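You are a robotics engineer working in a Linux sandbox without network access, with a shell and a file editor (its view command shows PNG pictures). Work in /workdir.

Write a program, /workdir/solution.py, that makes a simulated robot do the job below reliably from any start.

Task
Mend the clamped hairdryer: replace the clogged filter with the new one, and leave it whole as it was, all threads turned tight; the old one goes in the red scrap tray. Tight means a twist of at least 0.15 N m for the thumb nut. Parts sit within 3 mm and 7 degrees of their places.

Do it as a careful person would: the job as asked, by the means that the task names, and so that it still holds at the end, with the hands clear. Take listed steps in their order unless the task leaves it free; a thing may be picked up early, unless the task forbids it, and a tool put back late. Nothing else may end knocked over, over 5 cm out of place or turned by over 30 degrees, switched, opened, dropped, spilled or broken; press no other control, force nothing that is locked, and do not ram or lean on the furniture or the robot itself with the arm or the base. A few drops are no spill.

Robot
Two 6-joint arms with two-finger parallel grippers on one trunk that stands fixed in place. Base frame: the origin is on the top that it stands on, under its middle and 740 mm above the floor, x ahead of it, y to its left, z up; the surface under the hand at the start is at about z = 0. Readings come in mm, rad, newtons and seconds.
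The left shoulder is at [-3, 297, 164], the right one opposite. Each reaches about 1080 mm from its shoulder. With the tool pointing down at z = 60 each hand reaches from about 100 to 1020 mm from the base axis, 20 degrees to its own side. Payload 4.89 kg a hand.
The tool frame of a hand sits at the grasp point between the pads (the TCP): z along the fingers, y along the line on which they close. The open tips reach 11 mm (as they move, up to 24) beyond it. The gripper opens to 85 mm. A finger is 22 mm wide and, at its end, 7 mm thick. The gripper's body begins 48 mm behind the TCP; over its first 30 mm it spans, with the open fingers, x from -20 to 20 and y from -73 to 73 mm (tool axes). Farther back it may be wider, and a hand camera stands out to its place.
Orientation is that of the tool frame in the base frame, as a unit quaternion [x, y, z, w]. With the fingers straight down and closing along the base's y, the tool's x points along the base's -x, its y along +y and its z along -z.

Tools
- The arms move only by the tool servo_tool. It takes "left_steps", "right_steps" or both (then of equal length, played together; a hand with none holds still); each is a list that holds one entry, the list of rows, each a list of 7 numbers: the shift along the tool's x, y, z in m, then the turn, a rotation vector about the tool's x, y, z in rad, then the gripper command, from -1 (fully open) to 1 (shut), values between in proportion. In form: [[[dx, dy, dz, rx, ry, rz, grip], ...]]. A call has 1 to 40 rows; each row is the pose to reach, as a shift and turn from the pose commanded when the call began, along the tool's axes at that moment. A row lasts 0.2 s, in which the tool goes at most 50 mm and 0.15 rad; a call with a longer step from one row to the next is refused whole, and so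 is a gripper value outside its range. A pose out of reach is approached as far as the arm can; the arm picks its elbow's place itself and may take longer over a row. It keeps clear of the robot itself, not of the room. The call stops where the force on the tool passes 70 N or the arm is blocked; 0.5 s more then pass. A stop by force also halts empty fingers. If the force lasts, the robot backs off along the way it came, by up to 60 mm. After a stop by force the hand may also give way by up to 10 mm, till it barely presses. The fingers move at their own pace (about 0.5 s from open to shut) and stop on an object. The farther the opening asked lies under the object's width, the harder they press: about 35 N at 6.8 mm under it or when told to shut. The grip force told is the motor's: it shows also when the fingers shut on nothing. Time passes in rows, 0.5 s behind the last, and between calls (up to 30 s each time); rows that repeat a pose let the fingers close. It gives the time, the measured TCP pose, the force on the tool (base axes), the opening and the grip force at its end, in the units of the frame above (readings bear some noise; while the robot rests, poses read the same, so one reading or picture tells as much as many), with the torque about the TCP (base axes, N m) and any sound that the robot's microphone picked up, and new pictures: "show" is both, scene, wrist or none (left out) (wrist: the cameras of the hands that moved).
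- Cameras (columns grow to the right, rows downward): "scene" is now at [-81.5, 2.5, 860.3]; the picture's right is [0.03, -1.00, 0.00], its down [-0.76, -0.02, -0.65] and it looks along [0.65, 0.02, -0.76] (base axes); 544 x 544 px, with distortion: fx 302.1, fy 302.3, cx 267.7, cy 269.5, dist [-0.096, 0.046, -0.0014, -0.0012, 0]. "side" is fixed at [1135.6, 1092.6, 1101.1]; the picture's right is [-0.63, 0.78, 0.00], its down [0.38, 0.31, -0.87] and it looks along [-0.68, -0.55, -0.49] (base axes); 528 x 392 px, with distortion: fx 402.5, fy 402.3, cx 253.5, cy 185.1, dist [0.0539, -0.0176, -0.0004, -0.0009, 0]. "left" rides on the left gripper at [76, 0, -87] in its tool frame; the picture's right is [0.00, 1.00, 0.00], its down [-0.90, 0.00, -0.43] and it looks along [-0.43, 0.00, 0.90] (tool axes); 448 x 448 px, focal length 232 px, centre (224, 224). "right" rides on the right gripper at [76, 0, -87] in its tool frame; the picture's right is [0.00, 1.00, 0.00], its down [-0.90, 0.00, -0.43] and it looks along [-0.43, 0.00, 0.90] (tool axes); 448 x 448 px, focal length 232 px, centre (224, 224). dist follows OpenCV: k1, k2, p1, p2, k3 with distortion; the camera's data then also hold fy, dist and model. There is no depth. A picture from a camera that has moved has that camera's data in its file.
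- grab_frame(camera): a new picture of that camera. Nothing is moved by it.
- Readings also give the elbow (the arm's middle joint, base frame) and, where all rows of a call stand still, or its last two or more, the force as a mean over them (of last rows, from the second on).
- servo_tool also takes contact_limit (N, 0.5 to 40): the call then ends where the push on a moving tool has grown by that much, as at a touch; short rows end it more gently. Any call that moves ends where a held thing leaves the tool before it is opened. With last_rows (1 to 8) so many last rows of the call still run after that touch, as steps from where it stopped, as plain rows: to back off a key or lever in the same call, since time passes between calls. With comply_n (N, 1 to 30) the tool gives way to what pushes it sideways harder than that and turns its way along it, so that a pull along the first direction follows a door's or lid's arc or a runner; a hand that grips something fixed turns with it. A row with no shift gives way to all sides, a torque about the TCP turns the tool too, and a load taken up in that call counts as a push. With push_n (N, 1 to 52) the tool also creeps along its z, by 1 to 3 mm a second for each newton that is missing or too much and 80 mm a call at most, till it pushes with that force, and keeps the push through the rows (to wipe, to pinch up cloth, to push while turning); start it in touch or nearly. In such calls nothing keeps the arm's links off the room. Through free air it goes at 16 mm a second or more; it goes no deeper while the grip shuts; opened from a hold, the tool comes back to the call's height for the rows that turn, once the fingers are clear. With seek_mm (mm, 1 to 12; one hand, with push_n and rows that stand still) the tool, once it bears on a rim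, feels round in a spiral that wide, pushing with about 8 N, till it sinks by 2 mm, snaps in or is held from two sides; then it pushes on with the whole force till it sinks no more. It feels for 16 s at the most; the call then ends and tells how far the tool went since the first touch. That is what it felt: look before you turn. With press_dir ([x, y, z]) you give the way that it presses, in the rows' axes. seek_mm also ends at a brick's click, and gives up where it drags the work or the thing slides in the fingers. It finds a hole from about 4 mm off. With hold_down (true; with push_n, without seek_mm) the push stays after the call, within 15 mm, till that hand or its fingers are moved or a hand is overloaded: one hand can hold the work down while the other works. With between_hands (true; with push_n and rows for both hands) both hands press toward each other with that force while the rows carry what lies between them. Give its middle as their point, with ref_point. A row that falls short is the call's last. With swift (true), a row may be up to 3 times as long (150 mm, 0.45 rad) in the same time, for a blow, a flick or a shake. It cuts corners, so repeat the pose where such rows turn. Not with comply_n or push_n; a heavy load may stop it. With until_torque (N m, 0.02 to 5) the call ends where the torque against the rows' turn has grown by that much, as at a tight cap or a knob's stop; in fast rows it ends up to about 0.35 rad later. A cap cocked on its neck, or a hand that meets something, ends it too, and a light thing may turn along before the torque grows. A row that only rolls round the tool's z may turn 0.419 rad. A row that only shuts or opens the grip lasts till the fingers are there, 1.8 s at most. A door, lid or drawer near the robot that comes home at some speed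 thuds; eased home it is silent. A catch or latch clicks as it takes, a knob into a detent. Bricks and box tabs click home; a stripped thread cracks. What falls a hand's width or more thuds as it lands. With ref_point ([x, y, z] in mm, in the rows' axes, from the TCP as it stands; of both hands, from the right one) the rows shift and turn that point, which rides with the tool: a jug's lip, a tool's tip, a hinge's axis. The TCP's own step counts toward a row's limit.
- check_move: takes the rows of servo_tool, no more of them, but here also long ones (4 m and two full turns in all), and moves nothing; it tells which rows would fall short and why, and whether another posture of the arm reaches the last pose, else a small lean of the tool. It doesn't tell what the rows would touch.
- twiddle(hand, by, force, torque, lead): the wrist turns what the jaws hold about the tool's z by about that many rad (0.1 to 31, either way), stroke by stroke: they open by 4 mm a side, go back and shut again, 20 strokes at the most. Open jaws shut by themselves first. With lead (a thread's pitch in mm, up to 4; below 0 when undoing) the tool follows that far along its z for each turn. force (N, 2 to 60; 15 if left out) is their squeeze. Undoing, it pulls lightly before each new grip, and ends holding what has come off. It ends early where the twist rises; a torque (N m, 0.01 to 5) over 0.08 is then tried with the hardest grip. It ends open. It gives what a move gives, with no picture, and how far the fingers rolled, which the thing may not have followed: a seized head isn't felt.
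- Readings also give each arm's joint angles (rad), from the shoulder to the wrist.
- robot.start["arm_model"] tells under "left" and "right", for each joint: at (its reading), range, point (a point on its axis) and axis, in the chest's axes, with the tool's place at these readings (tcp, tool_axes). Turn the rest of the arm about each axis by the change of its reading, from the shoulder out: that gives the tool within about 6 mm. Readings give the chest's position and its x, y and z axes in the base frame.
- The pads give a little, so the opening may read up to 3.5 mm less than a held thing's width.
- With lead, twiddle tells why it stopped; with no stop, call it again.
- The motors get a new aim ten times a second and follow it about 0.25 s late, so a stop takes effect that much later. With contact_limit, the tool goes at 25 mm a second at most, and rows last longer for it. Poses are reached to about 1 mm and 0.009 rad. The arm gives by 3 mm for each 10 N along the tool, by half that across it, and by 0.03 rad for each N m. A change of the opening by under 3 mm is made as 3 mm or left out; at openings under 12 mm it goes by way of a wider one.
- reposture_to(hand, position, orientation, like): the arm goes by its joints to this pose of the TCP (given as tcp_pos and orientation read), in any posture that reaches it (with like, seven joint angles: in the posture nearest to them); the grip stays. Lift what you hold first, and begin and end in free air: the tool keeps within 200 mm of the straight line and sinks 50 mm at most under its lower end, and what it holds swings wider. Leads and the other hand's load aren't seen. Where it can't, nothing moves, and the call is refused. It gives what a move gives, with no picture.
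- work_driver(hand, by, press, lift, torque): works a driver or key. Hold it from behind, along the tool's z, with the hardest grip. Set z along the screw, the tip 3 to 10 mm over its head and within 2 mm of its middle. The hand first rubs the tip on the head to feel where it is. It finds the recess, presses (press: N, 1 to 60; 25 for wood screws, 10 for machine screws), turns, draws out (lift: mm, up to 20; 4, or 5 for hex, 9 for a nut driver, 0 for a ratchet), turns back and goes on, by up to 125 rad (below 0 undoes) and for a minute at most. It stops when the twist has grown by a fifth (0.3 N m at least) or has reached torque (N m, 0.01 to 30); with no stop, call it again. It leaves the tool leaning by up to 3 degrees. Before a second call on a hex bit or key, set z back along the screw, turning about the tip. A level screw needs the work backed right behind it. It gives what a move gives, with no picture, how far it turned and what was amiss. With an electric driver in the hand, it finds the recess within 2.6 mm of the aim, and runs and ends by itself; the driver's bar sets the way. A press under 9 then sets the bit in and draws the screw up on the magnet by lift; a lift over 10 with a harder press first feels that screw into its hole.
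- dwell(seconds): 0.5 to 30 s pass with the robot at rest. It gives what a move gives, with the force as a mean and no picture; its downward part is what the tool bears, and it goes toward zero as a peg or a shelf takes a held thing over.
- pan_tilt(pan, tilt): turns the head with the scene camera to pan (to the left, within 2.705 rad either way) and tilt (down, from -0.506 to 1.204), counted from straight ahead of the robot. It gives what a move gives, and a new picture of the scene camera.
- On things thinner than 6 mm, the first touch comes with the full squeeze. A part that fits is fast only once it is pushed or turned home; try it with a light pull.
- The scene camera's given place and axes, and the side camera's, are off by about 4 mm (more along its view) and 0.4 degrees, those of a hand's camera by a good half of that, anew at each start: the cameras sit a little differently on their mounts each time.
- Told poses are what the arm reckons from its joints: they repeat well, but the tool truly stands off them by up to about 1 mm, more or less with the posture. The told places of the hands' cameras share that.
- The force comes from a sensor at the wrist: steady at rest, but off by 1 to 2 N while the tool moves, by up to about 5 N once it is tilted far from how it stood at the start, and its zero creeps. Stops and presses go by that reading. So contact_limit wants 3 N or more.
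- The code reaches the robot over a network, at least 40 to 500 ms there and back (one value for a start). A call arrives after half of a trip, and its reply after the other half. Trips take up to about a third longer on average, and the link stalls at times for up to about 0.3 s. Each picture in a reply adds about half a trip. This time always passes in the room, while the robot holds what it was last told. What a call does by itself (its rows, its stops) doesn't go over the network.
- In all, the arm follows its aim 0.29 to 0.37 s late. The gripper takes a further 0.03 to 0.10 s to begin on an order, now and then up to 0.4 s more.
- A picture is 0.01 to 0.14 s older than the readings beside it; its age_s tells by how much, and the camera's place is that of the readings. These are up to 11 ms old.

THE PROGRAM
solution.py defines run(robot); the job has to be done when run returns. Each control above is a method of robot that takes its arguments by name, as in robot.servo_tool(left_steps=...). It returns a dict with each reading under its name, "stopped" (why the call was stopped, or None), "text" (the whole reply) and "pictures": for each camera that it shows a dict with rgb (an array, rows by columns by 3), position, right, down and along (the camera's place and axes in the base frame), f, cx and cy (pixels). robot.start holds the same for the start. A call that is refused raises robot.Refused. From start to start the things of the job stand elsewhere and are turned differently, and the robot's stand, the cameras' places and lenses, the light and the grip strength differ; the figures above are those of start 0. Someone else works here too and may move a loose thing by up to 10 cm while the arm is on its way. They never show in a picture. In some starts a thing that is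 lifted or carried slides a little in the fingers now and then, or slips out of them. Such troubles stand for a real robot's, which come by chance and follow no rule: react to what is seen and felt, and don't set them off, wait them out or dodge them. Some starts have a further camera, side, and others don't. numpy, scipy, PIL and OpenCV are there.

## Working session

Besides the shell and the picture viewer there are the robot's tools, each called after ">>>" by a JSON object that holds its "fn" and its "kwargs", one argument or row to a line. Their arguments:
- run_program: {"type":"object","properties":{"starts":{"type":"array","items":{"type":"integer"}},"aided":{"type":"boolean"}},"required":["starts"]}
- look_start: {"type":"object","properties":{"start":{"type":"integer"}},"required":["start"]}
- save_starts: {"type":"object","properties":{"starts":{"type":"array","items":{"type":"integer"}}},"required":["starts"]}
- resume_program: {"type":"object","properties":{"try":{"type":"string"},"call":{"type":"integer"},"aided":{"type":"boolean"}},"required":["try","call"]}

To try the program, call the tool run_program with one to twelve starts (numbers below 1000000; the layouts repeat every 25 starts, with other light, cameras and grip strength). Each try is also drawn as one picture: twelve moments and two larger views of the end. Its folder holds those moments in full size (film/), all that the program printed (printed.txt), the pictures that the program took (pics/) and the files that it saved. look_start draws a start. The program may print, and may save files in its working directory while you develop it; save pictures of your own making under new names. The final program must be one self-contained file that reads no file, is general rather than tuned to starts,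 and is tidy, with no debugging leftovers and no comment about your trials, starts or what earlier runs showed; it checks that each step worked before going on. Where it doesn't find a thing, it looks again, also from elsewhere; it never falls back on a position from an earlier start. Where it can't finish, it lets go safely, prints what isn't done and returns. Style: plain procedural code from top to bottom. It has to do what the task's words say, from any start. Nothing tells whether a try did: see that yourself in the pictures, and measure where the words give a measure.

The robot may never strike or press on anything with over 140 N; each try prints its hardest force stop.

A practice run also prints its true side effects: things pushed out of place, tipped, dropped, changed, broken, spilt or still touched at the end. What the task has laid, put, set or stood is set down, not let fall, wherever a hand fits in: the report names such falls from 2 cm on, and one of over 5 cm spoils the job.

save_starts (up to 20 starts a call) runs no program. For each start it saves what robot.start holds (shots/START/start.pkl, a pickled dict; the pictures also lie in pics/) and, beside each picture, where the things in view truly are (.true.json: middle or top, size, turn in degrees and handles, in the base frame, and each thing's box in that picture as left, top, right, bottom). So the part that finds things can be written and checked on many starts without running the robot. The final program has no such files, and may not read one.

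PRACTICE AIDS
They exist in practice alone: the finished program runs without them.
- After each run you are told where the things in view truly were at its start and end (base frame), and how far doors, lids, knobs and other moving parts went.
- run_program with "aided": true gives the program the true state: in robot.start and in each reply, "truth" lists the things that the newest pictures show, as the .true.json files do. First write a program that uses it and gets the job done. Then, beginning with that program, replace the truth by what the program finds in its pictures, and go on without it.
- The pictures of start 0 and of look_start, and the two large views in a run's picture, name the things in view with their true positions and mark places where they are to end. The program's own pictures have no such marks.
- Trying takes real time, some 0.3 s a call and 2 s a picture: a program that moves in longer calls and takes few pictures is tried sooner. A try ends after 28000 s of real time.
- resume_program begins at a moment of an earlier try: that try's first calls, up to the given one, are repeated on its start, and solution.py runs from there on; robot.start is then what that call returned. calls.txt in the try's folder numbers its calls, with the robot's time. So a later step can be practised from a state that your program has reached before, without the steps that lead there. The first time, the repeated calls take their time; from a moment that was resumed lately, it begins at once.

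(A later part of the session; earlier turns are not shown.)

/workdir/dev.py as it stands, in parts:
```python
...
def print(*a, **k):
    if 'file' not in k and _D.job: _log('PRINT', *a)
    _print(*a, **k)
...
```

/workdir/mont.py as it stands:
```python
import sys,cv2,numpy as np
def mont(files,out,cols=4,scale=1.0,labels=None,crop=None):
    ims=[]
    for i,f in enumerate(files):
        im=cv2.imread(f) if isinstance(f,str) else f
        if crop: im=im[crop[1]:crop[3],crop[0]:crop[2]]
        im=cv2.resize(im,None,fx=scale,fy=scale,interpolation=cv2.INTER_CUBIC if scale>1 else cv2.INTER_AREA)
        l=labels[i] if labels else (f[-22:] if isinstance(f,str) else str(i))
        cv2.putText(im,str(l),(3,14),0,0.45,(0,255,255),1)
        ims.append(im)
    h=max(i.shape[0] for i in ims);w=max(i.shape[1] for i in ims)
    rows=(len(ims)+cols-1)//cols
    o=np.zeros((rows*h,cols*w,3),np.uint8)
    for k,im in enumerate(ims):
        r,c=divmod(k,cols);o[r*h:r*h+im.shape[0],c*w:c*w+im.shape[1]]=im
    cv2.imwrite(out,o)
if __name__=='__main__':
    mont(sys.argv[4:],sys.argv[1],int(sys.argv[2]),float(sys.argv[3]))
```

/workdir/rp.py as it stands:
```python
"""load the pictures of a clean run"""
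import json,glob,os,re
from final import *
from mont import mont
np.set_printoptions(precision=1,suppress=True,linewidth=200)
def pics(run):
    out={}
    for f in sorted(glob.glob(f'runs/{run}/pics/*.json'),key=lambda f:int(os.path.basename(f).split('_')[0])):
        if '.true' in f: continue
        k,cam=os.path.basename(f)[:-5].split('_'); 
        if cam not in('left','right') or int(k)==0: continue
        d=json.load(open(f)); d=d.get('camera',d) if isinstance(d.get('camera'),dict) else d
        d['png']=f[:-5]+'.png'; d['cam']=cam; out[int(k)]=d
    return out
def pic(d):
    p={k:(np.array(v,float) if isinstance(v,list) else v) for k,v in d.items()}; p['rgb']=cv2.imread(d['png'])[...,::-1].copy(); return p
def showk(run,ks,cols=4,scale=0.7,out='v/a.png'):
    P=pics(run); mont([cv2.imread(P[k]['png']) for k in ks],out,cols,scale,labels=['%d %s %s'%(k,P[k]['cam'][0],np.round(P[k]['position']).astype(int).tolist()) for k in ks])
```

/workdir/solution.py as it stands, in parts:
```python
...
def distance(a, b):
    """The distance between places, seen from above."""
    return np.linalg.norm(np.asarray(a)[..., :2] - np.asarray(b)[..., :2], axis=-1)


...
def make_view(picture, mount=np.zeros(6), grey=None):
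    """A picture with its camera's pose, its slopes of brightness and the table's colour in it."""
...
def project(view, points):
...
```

>>> {"fn": "run_program", "kwargs": {
  "starts": [112,88,89,90,116,92,143,94,95,96,97,98]
}}

```text
start 112: the program ran to its end; ended at 932 s after 395 calls; force stops 0; side effects: none; picture: runs/038_start112/film.png
truly, at the start (base frame, mm): clamped hairdryer middle [600.0, 8.0, 95.0], turned 90.0 degrees; new filter middle [553.0, -234.0, 12.0], turned -18.0 degrees; lint screen middle [612.0, -26.0, 172.0], turned 90.0 degrees; intake cover middle [612.0, -26.0, 167.0], turned 90.0 degrees; thumb nut middle [612.0, -26.0, 189.0], turned 90.0 degrees; red scrap tray top [529.0, 347.0, 5.0], turned 79.0 degrees; dryer leaflet middle [270.0, 77.0, 133.0], turned 94.0 degrees; spares tray middle [581.0, -207.0, 6.0], turned 107.0 degrees
truly, at the end (base frame, mm): clamped hairdryer middle [600.0, 8.0, 95.0], turned 90.0 degrees; new filter middle [612.0, -27.0, 160.0], turned -15.0 degrees; lint screen middle [612.0, -27.0, 172.0], turned 90.0 degrees; intake cover middle [612.0, -27.0, 167.0], turned 90.0 degrees; thumb nut middle [612.0, -27.0, 189.0], turned 75.0 degrees; clogged filter middle [528.0, 349.0, 12.0], turned 91.0 degrees; red scrap tray top [529.0, 347.0, 5.0], turned 79.0 degrees; spares tray middle [581.0, -207.0, 6.0], turned 107.0 degrees; red scrap tray middle [529.0, 347.0, 11.0], turned 79.0 degrees
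The clogged filter: it slipped out of the fingers.
The hairdryer is mended.

start 88: the program ran to its end; ended at 986 s after 361 calls; force stops 0; side effects: none; picture: runs/038_start88/film.png
truly, at the start (base frame, mm): clamped hairdryer middle [464.0, -52.0, 95.0], turned 108.0 degrees; new filter middle [459.0, -371.0, 12.0], turned -14.0 degrees; lint screen middle [486.0, -82.0, 172.0], turned 108.0 degrees; intake cover middle [486.0, -82.0, 167.0], turned 108.0 degrees; thumb nut middle [486.0, -82.0, 189.0], turned 108.0 degrees; red scrap tray top [524.0, 178.0, 5.0], turned 101.0 degrees; red scrap tray middle [524.0, 178.0, 11.0], turned 101.0 degrees; spares tray middle [515.0, -394.0, 6.0], turned 109.0 degrees
truly, at the end (base frame, mm): clamped hairdryer middle [464.0, -52.0, 95.0], turned 107.0 degrees; lint screen middle [486.0, -82.0, 172.0], turned 104.0 degrees; intake cover middle [486.0, -82.0, 167.0], turned 102.0 degrees; thumb nut middle [486.0, -82.0, 189.0], turned 132.0 degrees; clogged filter middle [522.0, 178.0, 12.0], turned 105.0 degrees; red scrap tray top [524.0, 178.0, 5.0], turned 101.0 degrees; spares tray middle [515.0, -394.0, 6.0], turned 109.0 degrees; red scrap tray middle [524.0, 178.0, 11.0], turned 101.0 degrees
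truly, parts that move: pink aftercare box inner wall turns from 90 (shut) to 0 (open) degrees: 0 at the start, 0 to 0 on the way, 0 at the end
The hairdryer is mended.

start 89: the program ran to its end; ended at 927 s after 371 calls; force stops 0; side effects: none; picture: runs/038_start89/film.png
truly, at the start (base frame, mm): clamped hairdryer middle [602.0, -29.0, 95.0], turned 41.0 degrees; new filter middle [588.0, -291.0, 12.0], turned -161.0 degrees; lint screen middle [584.0, -61.0, 172.0], turned 41.0 degrees; intake cover middle [584.0, -61.0, 167.0], turned 41.0 degrees; thumb nut middle [584.0, -61.0, 189.0], turned 41.0 degrees; red scrap tray top [612.0, 231.0, 5.0], turned 113.0 degrees; red scrap tray middle [612.0, 231.0, 11.0], turned 113.0 degrees; spares tray middle [624.0, -288.0, 6.0], turned 81.0 degrees; dryer leaflet middle [264.0, -39.0, 133.0], turned 71.0 degrees
truly, at the end (base frame, mm): clamped hairdryer middle [601.0, -30.0, 95.0], turned 41.0 degrees; new filter middle [583.0, -62.0, 160.0], turned -163.0 degrees; lint screen middle [583.0, -63.0, 172.0], turned 42.0 degrees; intake cover middle [583.0, -62.0, 167.0], turned 40.0 degrees; thumb nut middle [583.0, -62.0, 189.0], turned 9.0 degrees; clogged filter middle [612.0, 232.0, 12.0], turned 43.0 degrees; red scrap tray top [612.0, 231.0, 5.0], turned 113.0 degrees; red scrap tray middle [612.0, 231.0, 11.0], turned 113.0 degrees; spares tray middle [624.0, -288.0, 6.0], turned 81.0 degrees
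truly, parts that move: pink aftercare box left front ear turns from 90 (shut) to 0 (open) degrees: -0 at the start, -0 to -0 on the way, -0 at the end
The hairdryer is mended.

start 90: the program ran to its end; ended at 967 s after 371 calls; force stops 0; side effects: none; picture: runs/038_start90/film.png
truly, at the start (base frame, mm): clamped hairdryer middle [533.0, -49.0, 95.0], turned 92.0 degrees; new filter middle [528.0, -302.0, 12.0], turned -38.0 degrees; lint screen middle [546.0, -83.0, 172.0], turned 92.0 degrees; intake cover middle [546.0, -83.0, 167.0], turned 92.0 degrees; thumb nut middle [546.0, -83.0, 189.0], turned 92.0 degrees; red scrap tray top [511.0, 269.0, 5.0], turned 91.0 degrees; dryer leaflet middle [243.0, 42.0, 133.0], turned 77.0 degrees; spares tray middle [564.0, -286.0, 6.0], turned 100.0 degrees; red scrap tray middle [511.0, 269.0, 11.0], turned 91.0 degrees
truly, at the end (base frame, mm): clamped hairdryer middle [534.0, -49.0, 95.0], turned 91.0 degrees; lint screen middle [547.0, -85.0, 172.0], turned 91.0 degrees; intake cover middle [547.0, -84.0, 167.0], turned 91.0 degrees; thumb nut middle [547.0, -84.0, 189.0], turned 55.0 degrees; clogged filter middle [510.0, 271.0, 12.0], turned 91.0 degrees; red scrap tray top [511.0, 269.0, 5.0], turned 91.0 degrees; red scrap tray middle [511.0, 269.0, 11.0], turned 91.0 degrees; spares tray middle [564.0, -286.0, 6.0], turned 100.0 degrees
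truly, parts that move: pink aftercare box left front ear turns from 90 (shut) to 0 (open) degrees: -0 at the start, -0 to -0 on the way, -0 at the end; pink aftercare box front wall turns from 90 (shut) to 0 (open) degrees: -0 at the start, -0 to -0 on the way, -0 at the end; pink aftercare box inner wall turns from 90 (shut) to 0 (open) degrees: 0 at the start, 0 to 0 on the way, 0 at the end
The hairdryer is mended.

start 116: the program ran to its end; ended at 926 s after 378 calls; force stops 0; side effects: none; picture: runs/038_start116/film.png
truly, at the start (base frame, mm): clamped hairdryer middle [652.0, 137.0, 95.0], turned 58.0 degrees; new filter middle [505.0, -173.0, 12.0], turned -104.0 degrees; intake cover middle [643.0, 101.0, 167.0], turned 58.0 degrees; thumb nut middle [643.0, 101.0, 189.0], turned 58.0 degrees; red scrap tray top [553.0, 369.0, 5.0], turned 110.0 degrees; dryer leaflet middle [288.0, 155.0, 133.0], turned 94.0 degrees; red scrap tray middle [553.0, 369.0, 11.0], turned 110.0 degrees; spares tray middle [555.0, -174.0, 6.0], turned 97.0 degrees
truly, at the end (base frame, mm): clamped hairdryer middle [652.0, 135.0, 95.0], turned 57.0 degrees; intake cover middle [643.0, 99.0, 167.0], turned 54.0 degrees; thumb nut middle [643.0, 99.0, 189.0], turned 7.0 degrees; clogged filter middle [552.0, 369.0, 12.0], turned 57.0 degrees; red scrap tray top [553.0, 369.0, 5.0], turned 110.0 degrees; red scrap tray middle [553.0, 369.0, 11.0], turned 110.0 degrees; spares tray middle [555.0, -174.0, 6.0], turned 97.0 degrees
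The hairdryer is mended.

start 92: the program ran to its end; ended at 1014 s after 377 calls; force stops 0; side effects: none; picture: runs/038_start92/film.png
truly, at the start (base frame, mm): clamped hairdryer middle [522.0, -137.0, 95.0], turned 110.0 degrees; new filter middle [572.0, -407.0, 12.0], turned 174.0 degrees; lint screen middle [546.0, -165.0, 172.0], turned 110.0 degrees; intake cover middle [546.0, -165.0, 167.0], turned 110.0 degrees; thumb nut middle [546.0, -165.0, 189.0], turned 110.0 degrees; red scrap tray top [620.0, 177.0, 5.0], turned 104.0 degrees; spares tray middle [602.0, -374.0, 6.0], turned 117.0 degrees; dryer leaflet middle [257.0, -133.0, 133.0], turned 75.0 degrees
truly, at the end (base frame, mm): clamped hairdryer middle [522.0, -137.0, 95.0], turned 110.0 degrees; lint screen middle [546.0, -166.0, 172.0], turned 104.0 degrees; intake cover middle [546.0, -166.0, 167.0], turned 103.0 degrees; thumb nut middle [545.0, -166.0, 189.0], turned 124.0 degrees; clogged filter middle [618.0, 178.0, 12.0], turned 105.0 degrees; red scrap tray top [620.0, 177.0, 5.0], turned 104.0 degrees; spares tray middle [602.0, -374.0, 6.0], turned 117.0 degrees; red scrap tray middle [620.0, 177.0, 11.0], turned 104.0 degrees
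truly, parts that move: pink aftercare box inner wall turns from 90 (shut) to 0 (open) degrees: 0 at the start, 0 to 0 on the way, 0 at the end; pink aftercare box front wall turns from 90 (shut) to 0 (open) degrees: -0 at the start, -0 to -0 on the way, -0 at the end
The thumb nut: it slipped out of the fingers.
The hairdryer is mended.

start 143: the program ran to its end; ended at 1021 s after 406 calls; force stops 0; side effects: none; picture: runs/038_start143/film.png
truly, at the start (base frame, mm): clamped hairdryer middle [508.0, 89.0, 95.0], turned 90.0 degrees; new filter middle [574.0, -228.0, 12.0], turned 49.0 degrees; lint screen middle [520.0, 54.0, 172.0], turned 90.0 degrees; intake cover middle [520.0, 54.0, 167.0], turned 90.0 degrees; thumb nut middle [520.0, 54.0, 189.0], turned 90.0 degrees; red scrap tray top [527.0, 347.0, 5.0], turned 86.0 degrees; red scrap tray middle [527.0, 347.0, 11.0], turned 86.0 degrees; dryer leaflet middle [286.0, 19.0, 133.0], turned 98.0 degrees; spares tray middle [561.0, -188.0, 6.0], turned 70.0 degrees
truly, at the end (base frame, mm): clamped hairdryer middle [509.0, 89.0, 95.0], turned 90.0 degrees; new filter middle [521.0, 54.0, 160.0], turned 7.0 degrees; intake cover middle [521.0, 54.0, 167.0], turned 81.0 degrees; thumb nut middle [521.0, 54.0, 189.0], turned -89.0 degrees; clogged filter middle [525.0, 346.0, 12.0], turned 90.0 degrees; red scrap tray top [527.0, 347.0, 5.0], turned 86.0 degrees; red scrap tray middle [527.0, 347.0, 11.0], turned 86.0 degrees; spares tray middle [561.0, -188.0, 6.0], turned 70.0 degrees
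The intake cover: it is no longer where it was seen.
The hairdryer is mended.

start 94: the program ran to its end; ended at 940 s after 385 calls; force stops 0; side effects: none; picture: runs/038_start94/film.png
truly, at the start (base frame, mm): clamped hairdryer middle [517.0, 103.0, 95.0], turned 39.0 degrees; new filter middle [514.0, -114.0, 12.0], turned 152.0 degrees; intake cover middle [498.0, 71.0, 167.0], turned 39.0 degrees; thumb nut middle [498.0, 71.0, 189.0], turned 39.0 degrees; red scrap tray top [527.0, 374.0, 5.0], turned 98.0 degrees; red scrap tray middle [527.0, 374.0, 11.0], turned 98.0 degrees; spares tray middle [563.0, -113.0, 6.0], turned 80.0 degrees
truly, at the end (base frame, mm): clamped hairdryer middle [518.0, 98.0, 95.0], turned 38.0 degrees; new filter middle [499.0, 67.0, 160.0], turned 162.0 degrees; intake cover middle [499.0, 67.0, 167.0], turned 38.0 degrees; thumb nut middle [498.0, 67.0, 189.0], turned -112.0 degrees; clogged filter middle [526.0, 375.0, 12.0], turned 44.0 degrees; red scrap tray top [527.0, 374.0, 5.0], turned 98.0 degrees; red scrap tray middle [527.0, 374.0, 11.0], turned 98.0 degrees; spares tray middle [563.0, -113.0, 6.0], turned 80.0 degrees
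The hairdryer is mended.

start 95: the program ran to its end; ended at 920 s after 385 calls; force stops 0; side effects: none; picture: runs/038_start95/film.png
truly, at the start (base frame, mm): clamped hairdryer middle [533.0, 51.0, 95.0], turned 103.0 degrees; new filter middle [546.0, -277.0, 12.0], turned 72.0 degrees; lint screen middle [552.0, 20.0, 172.0], turned 103.0 degrees; intake cover middle [552.0, 20.0, 167.0], turned 103.0 degrees; thumb nut middle [552.0, 20.0, 189.0], turned 103.0 degrees; red scrap tray top [524.0, 263.0, 5.0], turned 85.0 degrees
truly, at the end (base frame, mm): clamped hairdryer middle [531.0, 50.0, 95.0], turned 101.0 degrees; new filter middle [550.0, 18.0, 160.0], turned 134.0 degrees; intake cover middle [550.0, 19.0, 167.0], turned 101.0 degrees; thumb nut middle [550.0, 18.0, 189.0], turned -96.0 degrees; clogged filter middle [522.0, 265.0, 12.0], turned 105.0 degrees; red scrap tray top [524.0, 263.0, 5.0], turned 85.0 degrees; red scrap tray middle [524.0, 263.0, 11.0], turned 85.0 degrees; spares tray middle [531.0, -243.0, 6.0], turned 95.0 degrees
The hairdryer is mended.

start 96: the program ran to its end; ended at 913 s after 372 calls; force stops 0; side effects: none; picture: runs/038_start96/film.png
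truly, at the start (base frame, mm): clamped hairdryer middle [519.0, 1.0, 95.0], turned 134.0 degrees; new filter middle [532.0, -219.0, 12.0], turned 123.0 degrees; lint screen middle [552.0, -16.0, 172.0], turned 134.0 degrees; intake cover middle [552.0, -16.0, 167.0], turned 134.0 degrees; thumb nut middle [552.0, -16.0, 189.0], turned 134.0 degrees; red scrap tray top [500.0, 239.0, 5.0], turned 122.0 degrees; red scrap tray middle [500.0, 239.0, 11.0], turned 122.0 degrees; spares tray middle [495.0, -252.0, 6.0], turned 97.0 degrees; dryer leaflet middle [214.0, -24.0, 133.0], turned 94.0 degrees
truly, at the end (base frame, mm): clamped hairdryer middle [520.0, 1.0, 95.0], turned 135.0 degrees; lint screen middle [553.0, -15.0, 172.0], turned 135.0 degrees; intake cover middle [553.0, -15.0, 167.0], turned 134.0 degrees; thumb nut middle [553.0, -16.0, 189.0], turned 0.0 degrees; clogged filter middle [497.0, 239.0, 12.0], turned 135.0 degrees; red scrap tray top [500.0, 239.0, 5.0], turned 122.0 degrees; red scrap tray middle [500.0, 239.0, 11.0], turned 122.0 degrees; spares tray middle [495.0, -252.0, 6.0], turned 97.0 degrees
The hairdryer is mended.

start 97: the program ran to its end; ended at 1001 s after 411 calls; force stops 0; side effects: none; picture: runs/038_start97/film.png
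truly, at the start (base frame, mm): clamped hairdryer middle [543.0, 14.0, 95.0], turned 53.0 degrees; new filter middle [562.0, -244.0, 12.0], turned -118.0 degrees; lint screen middle [532.0, -21.0, 172.0], turned 53.0 degrees; intake cover middle [532.0, -21.0, 167.0], turned 53.0 degrees; thumb nut middle [532.0, -21.0, 189.0], turned 53.0 degrees; red scrap tray top [512.0, 233.0, 5.0], turned 82.0 degrees; spares tray middle [524.0, -258.0, 6.0], turned 77.0 degrees; red scrap tray middle [512.0, 233.0, 11.0], turned 82.0 degrees
truly, at the end (base frame, mm): clamped hairdryer middle [543.0, 14.0, 95.0], turned 53.0 degrees; new filter middle [532.0, -21.0, 160.0], turned -105.0 degrees; lint screen middle [532.0, -21.0, 172.0], turned 46.0 degrees; intake cover middle [532.0, -22.0, 167.0], turned 52.0 degrees; thumb nut middle [531.0, -21.0, 189.0], turned 101.0 degrees; clogged filter middle [511.0, 232.0, 12.0], turned 51.0 degrees; red scrap tray top [512.0, 233.0, 5.0], turned 82.0 degrees; spares tray middle [524.0, -258.0, 6.0], turned 77.0 degrees; red scrap tray middle [512.0, 233.0, 11.0], turned 82.0 degrees
The thumb nut: it is no longer where it was seen.
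The hairdryer is mended.

start 98: the program ran to its end; ended at 1050 s after 403 calls; force stops 0; side effects: none; picture: runs/038_start98/film.png
truly, at the start (base frame, mm): clamped hairdryer middle [536.0, 31.0, 95.0], turned 115.0 degrees; new filter middle [541.0, -257.0, 12.0], turned -75.0 degrees; lint screen middle [562.0, 4.0, 172.0], turned 115.0 degrees; intake cover middle [562.0, 4.0, 167.0], turned 115.0 degrees; thumb nut middle [562.0, 4.0, 189.0], turned 115.0 degrees; red scrap tray top [511.0, 311.0, 5.0], turned 81.0 degrees; spares tray middle [494.0, -225.0, 6.0], turned 89.0 degrees; red scrap tray middle [511.0, 311.0, 11.0], turned 81.0 degrees; dryer leaflet middle [237.0, 93.0, 133.0], turned 100.0 degrees
truly, at the end (base frame, mm): clamped hairdryer middle [537.0, 30.0, 95.0], turned 114.0 degrees; new filter middle [563.0, 3.0, 160.0], turned -150.0 degrees; lint screen middle [563.0, 3.0, 172.0], turned 114.0 degrees; intake cover middle [563.0, 4.0, 167.0], turned 114.0 degrees; thumb nut middle [562.0, 3.0, 189.0], turned 90.0 degrees; clogged filter middle [511.0, 312.0, 12.0], turned 114.0 degrees; red scrap tray top [511.0, 311.0, 5.0], turned 81.0 degrees; red scrap tray middle [511.0, 311.0, 11.0], turned 81.0 degrees; spares tray middle [494.0, -225.0, 6.0], turned 89.0 degrees
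The new filter: it slipped out of the fingers.
The hairdryer is mended.
```

```bash
cd /workdir && python - <<'E'
from rp import *
P=pics('038_start116'); ks=sorted(P); c=np.array([643,100,172.]); ims=[]; labs=[]
for k in ks:
    d=P[k]
    if distance(np.array(d['position']),c)<12 and 300<d['position'][2]<345:
        v=make_view(pic(d)); u=project(v,c).astype(int); im=cv2.imread(d['png'])
        ims.append(cv2.resize(cv2.getRectSubPix(im,(170,170),(float(u[0]),float(u[1]))),(220,220))); labs.append(str(k))
mont(ims[-12:],'v/b.png',6,1.0,labels=labs[-12:]); print(labs)
E
cmp solution.py runs/038_start116/solution.py && echo unchanged
```

```text
['186']
unchanged
```

View /workdir/v/b.png

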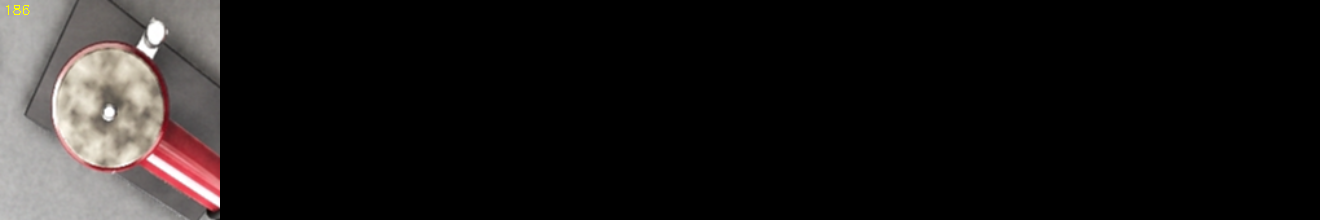

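View /workdir/runs/038_start116/film.png

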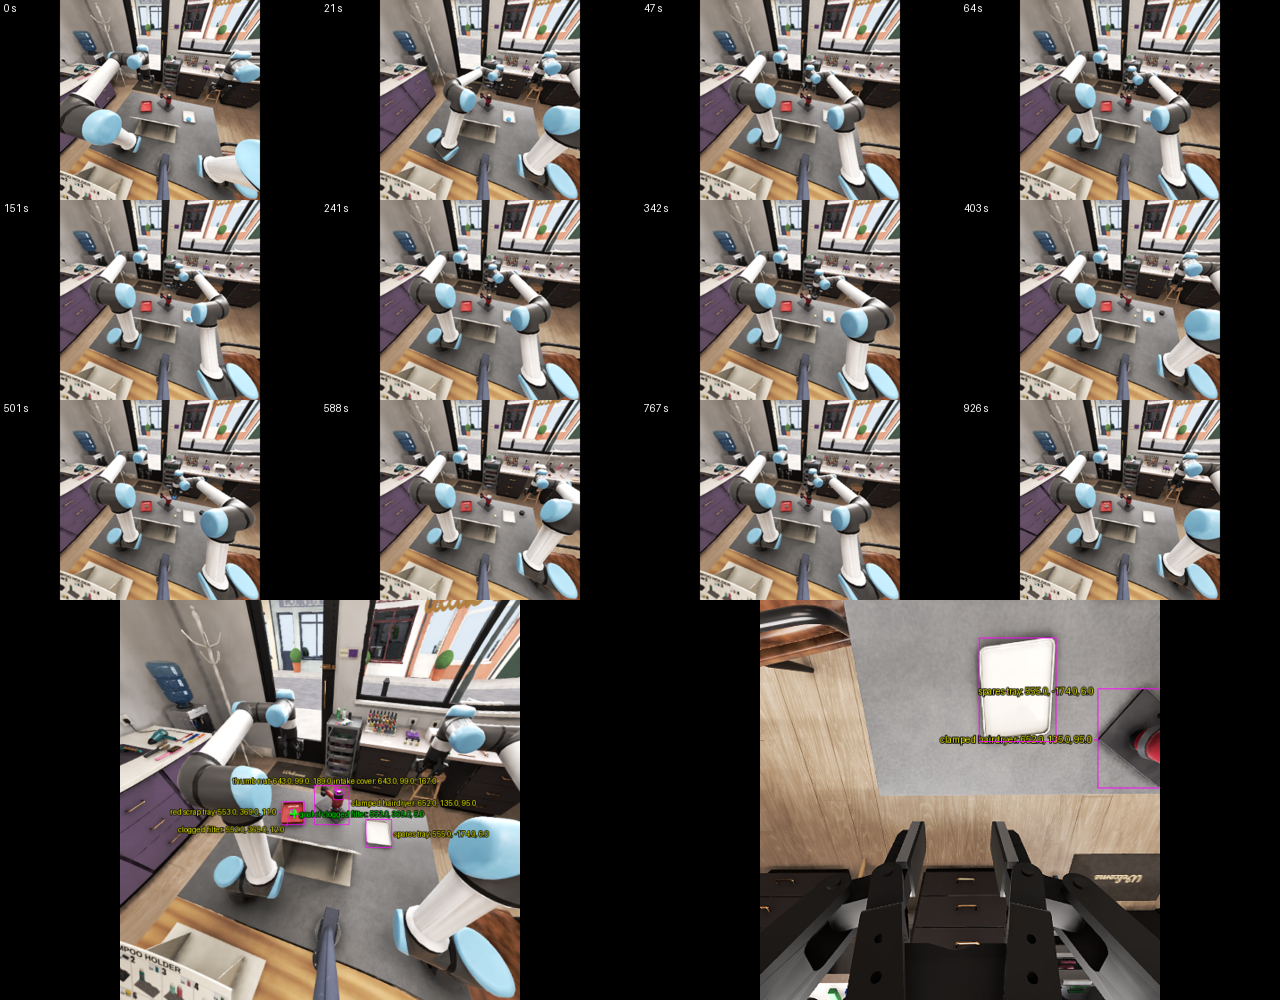

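```bash
cd /workdir && python - <<'E'
from rp import *
P=pics('038_start116'); c=np.array([643,100,172.]); ims=[]; labs=[]
for k in sorted(P):
    d=P[k]
    if k>186 and distance(np.array(d['position']),c)<110 and 290<d['position'][2]<345:
        v=make_view(pic(d)); u=project(v,c); im=cv2.imread(d['png'])
        ims.append(cv2.resize(cv2.getRectSubPix(im,(150,150),(float(u[0]),float(u[1]))),(180,180))); labs.append(str(k))
mont(ims[:21],'v/b.png',7,1.0,labels=labs[:21])
E
```

```text
(no output)
```

View /workdir/v/b.png

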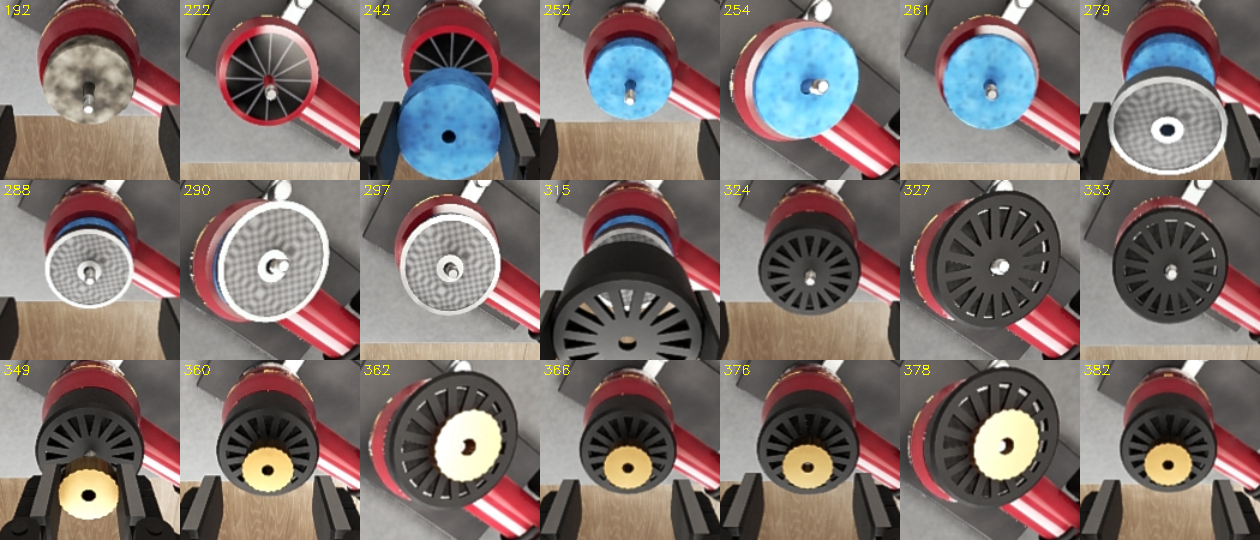

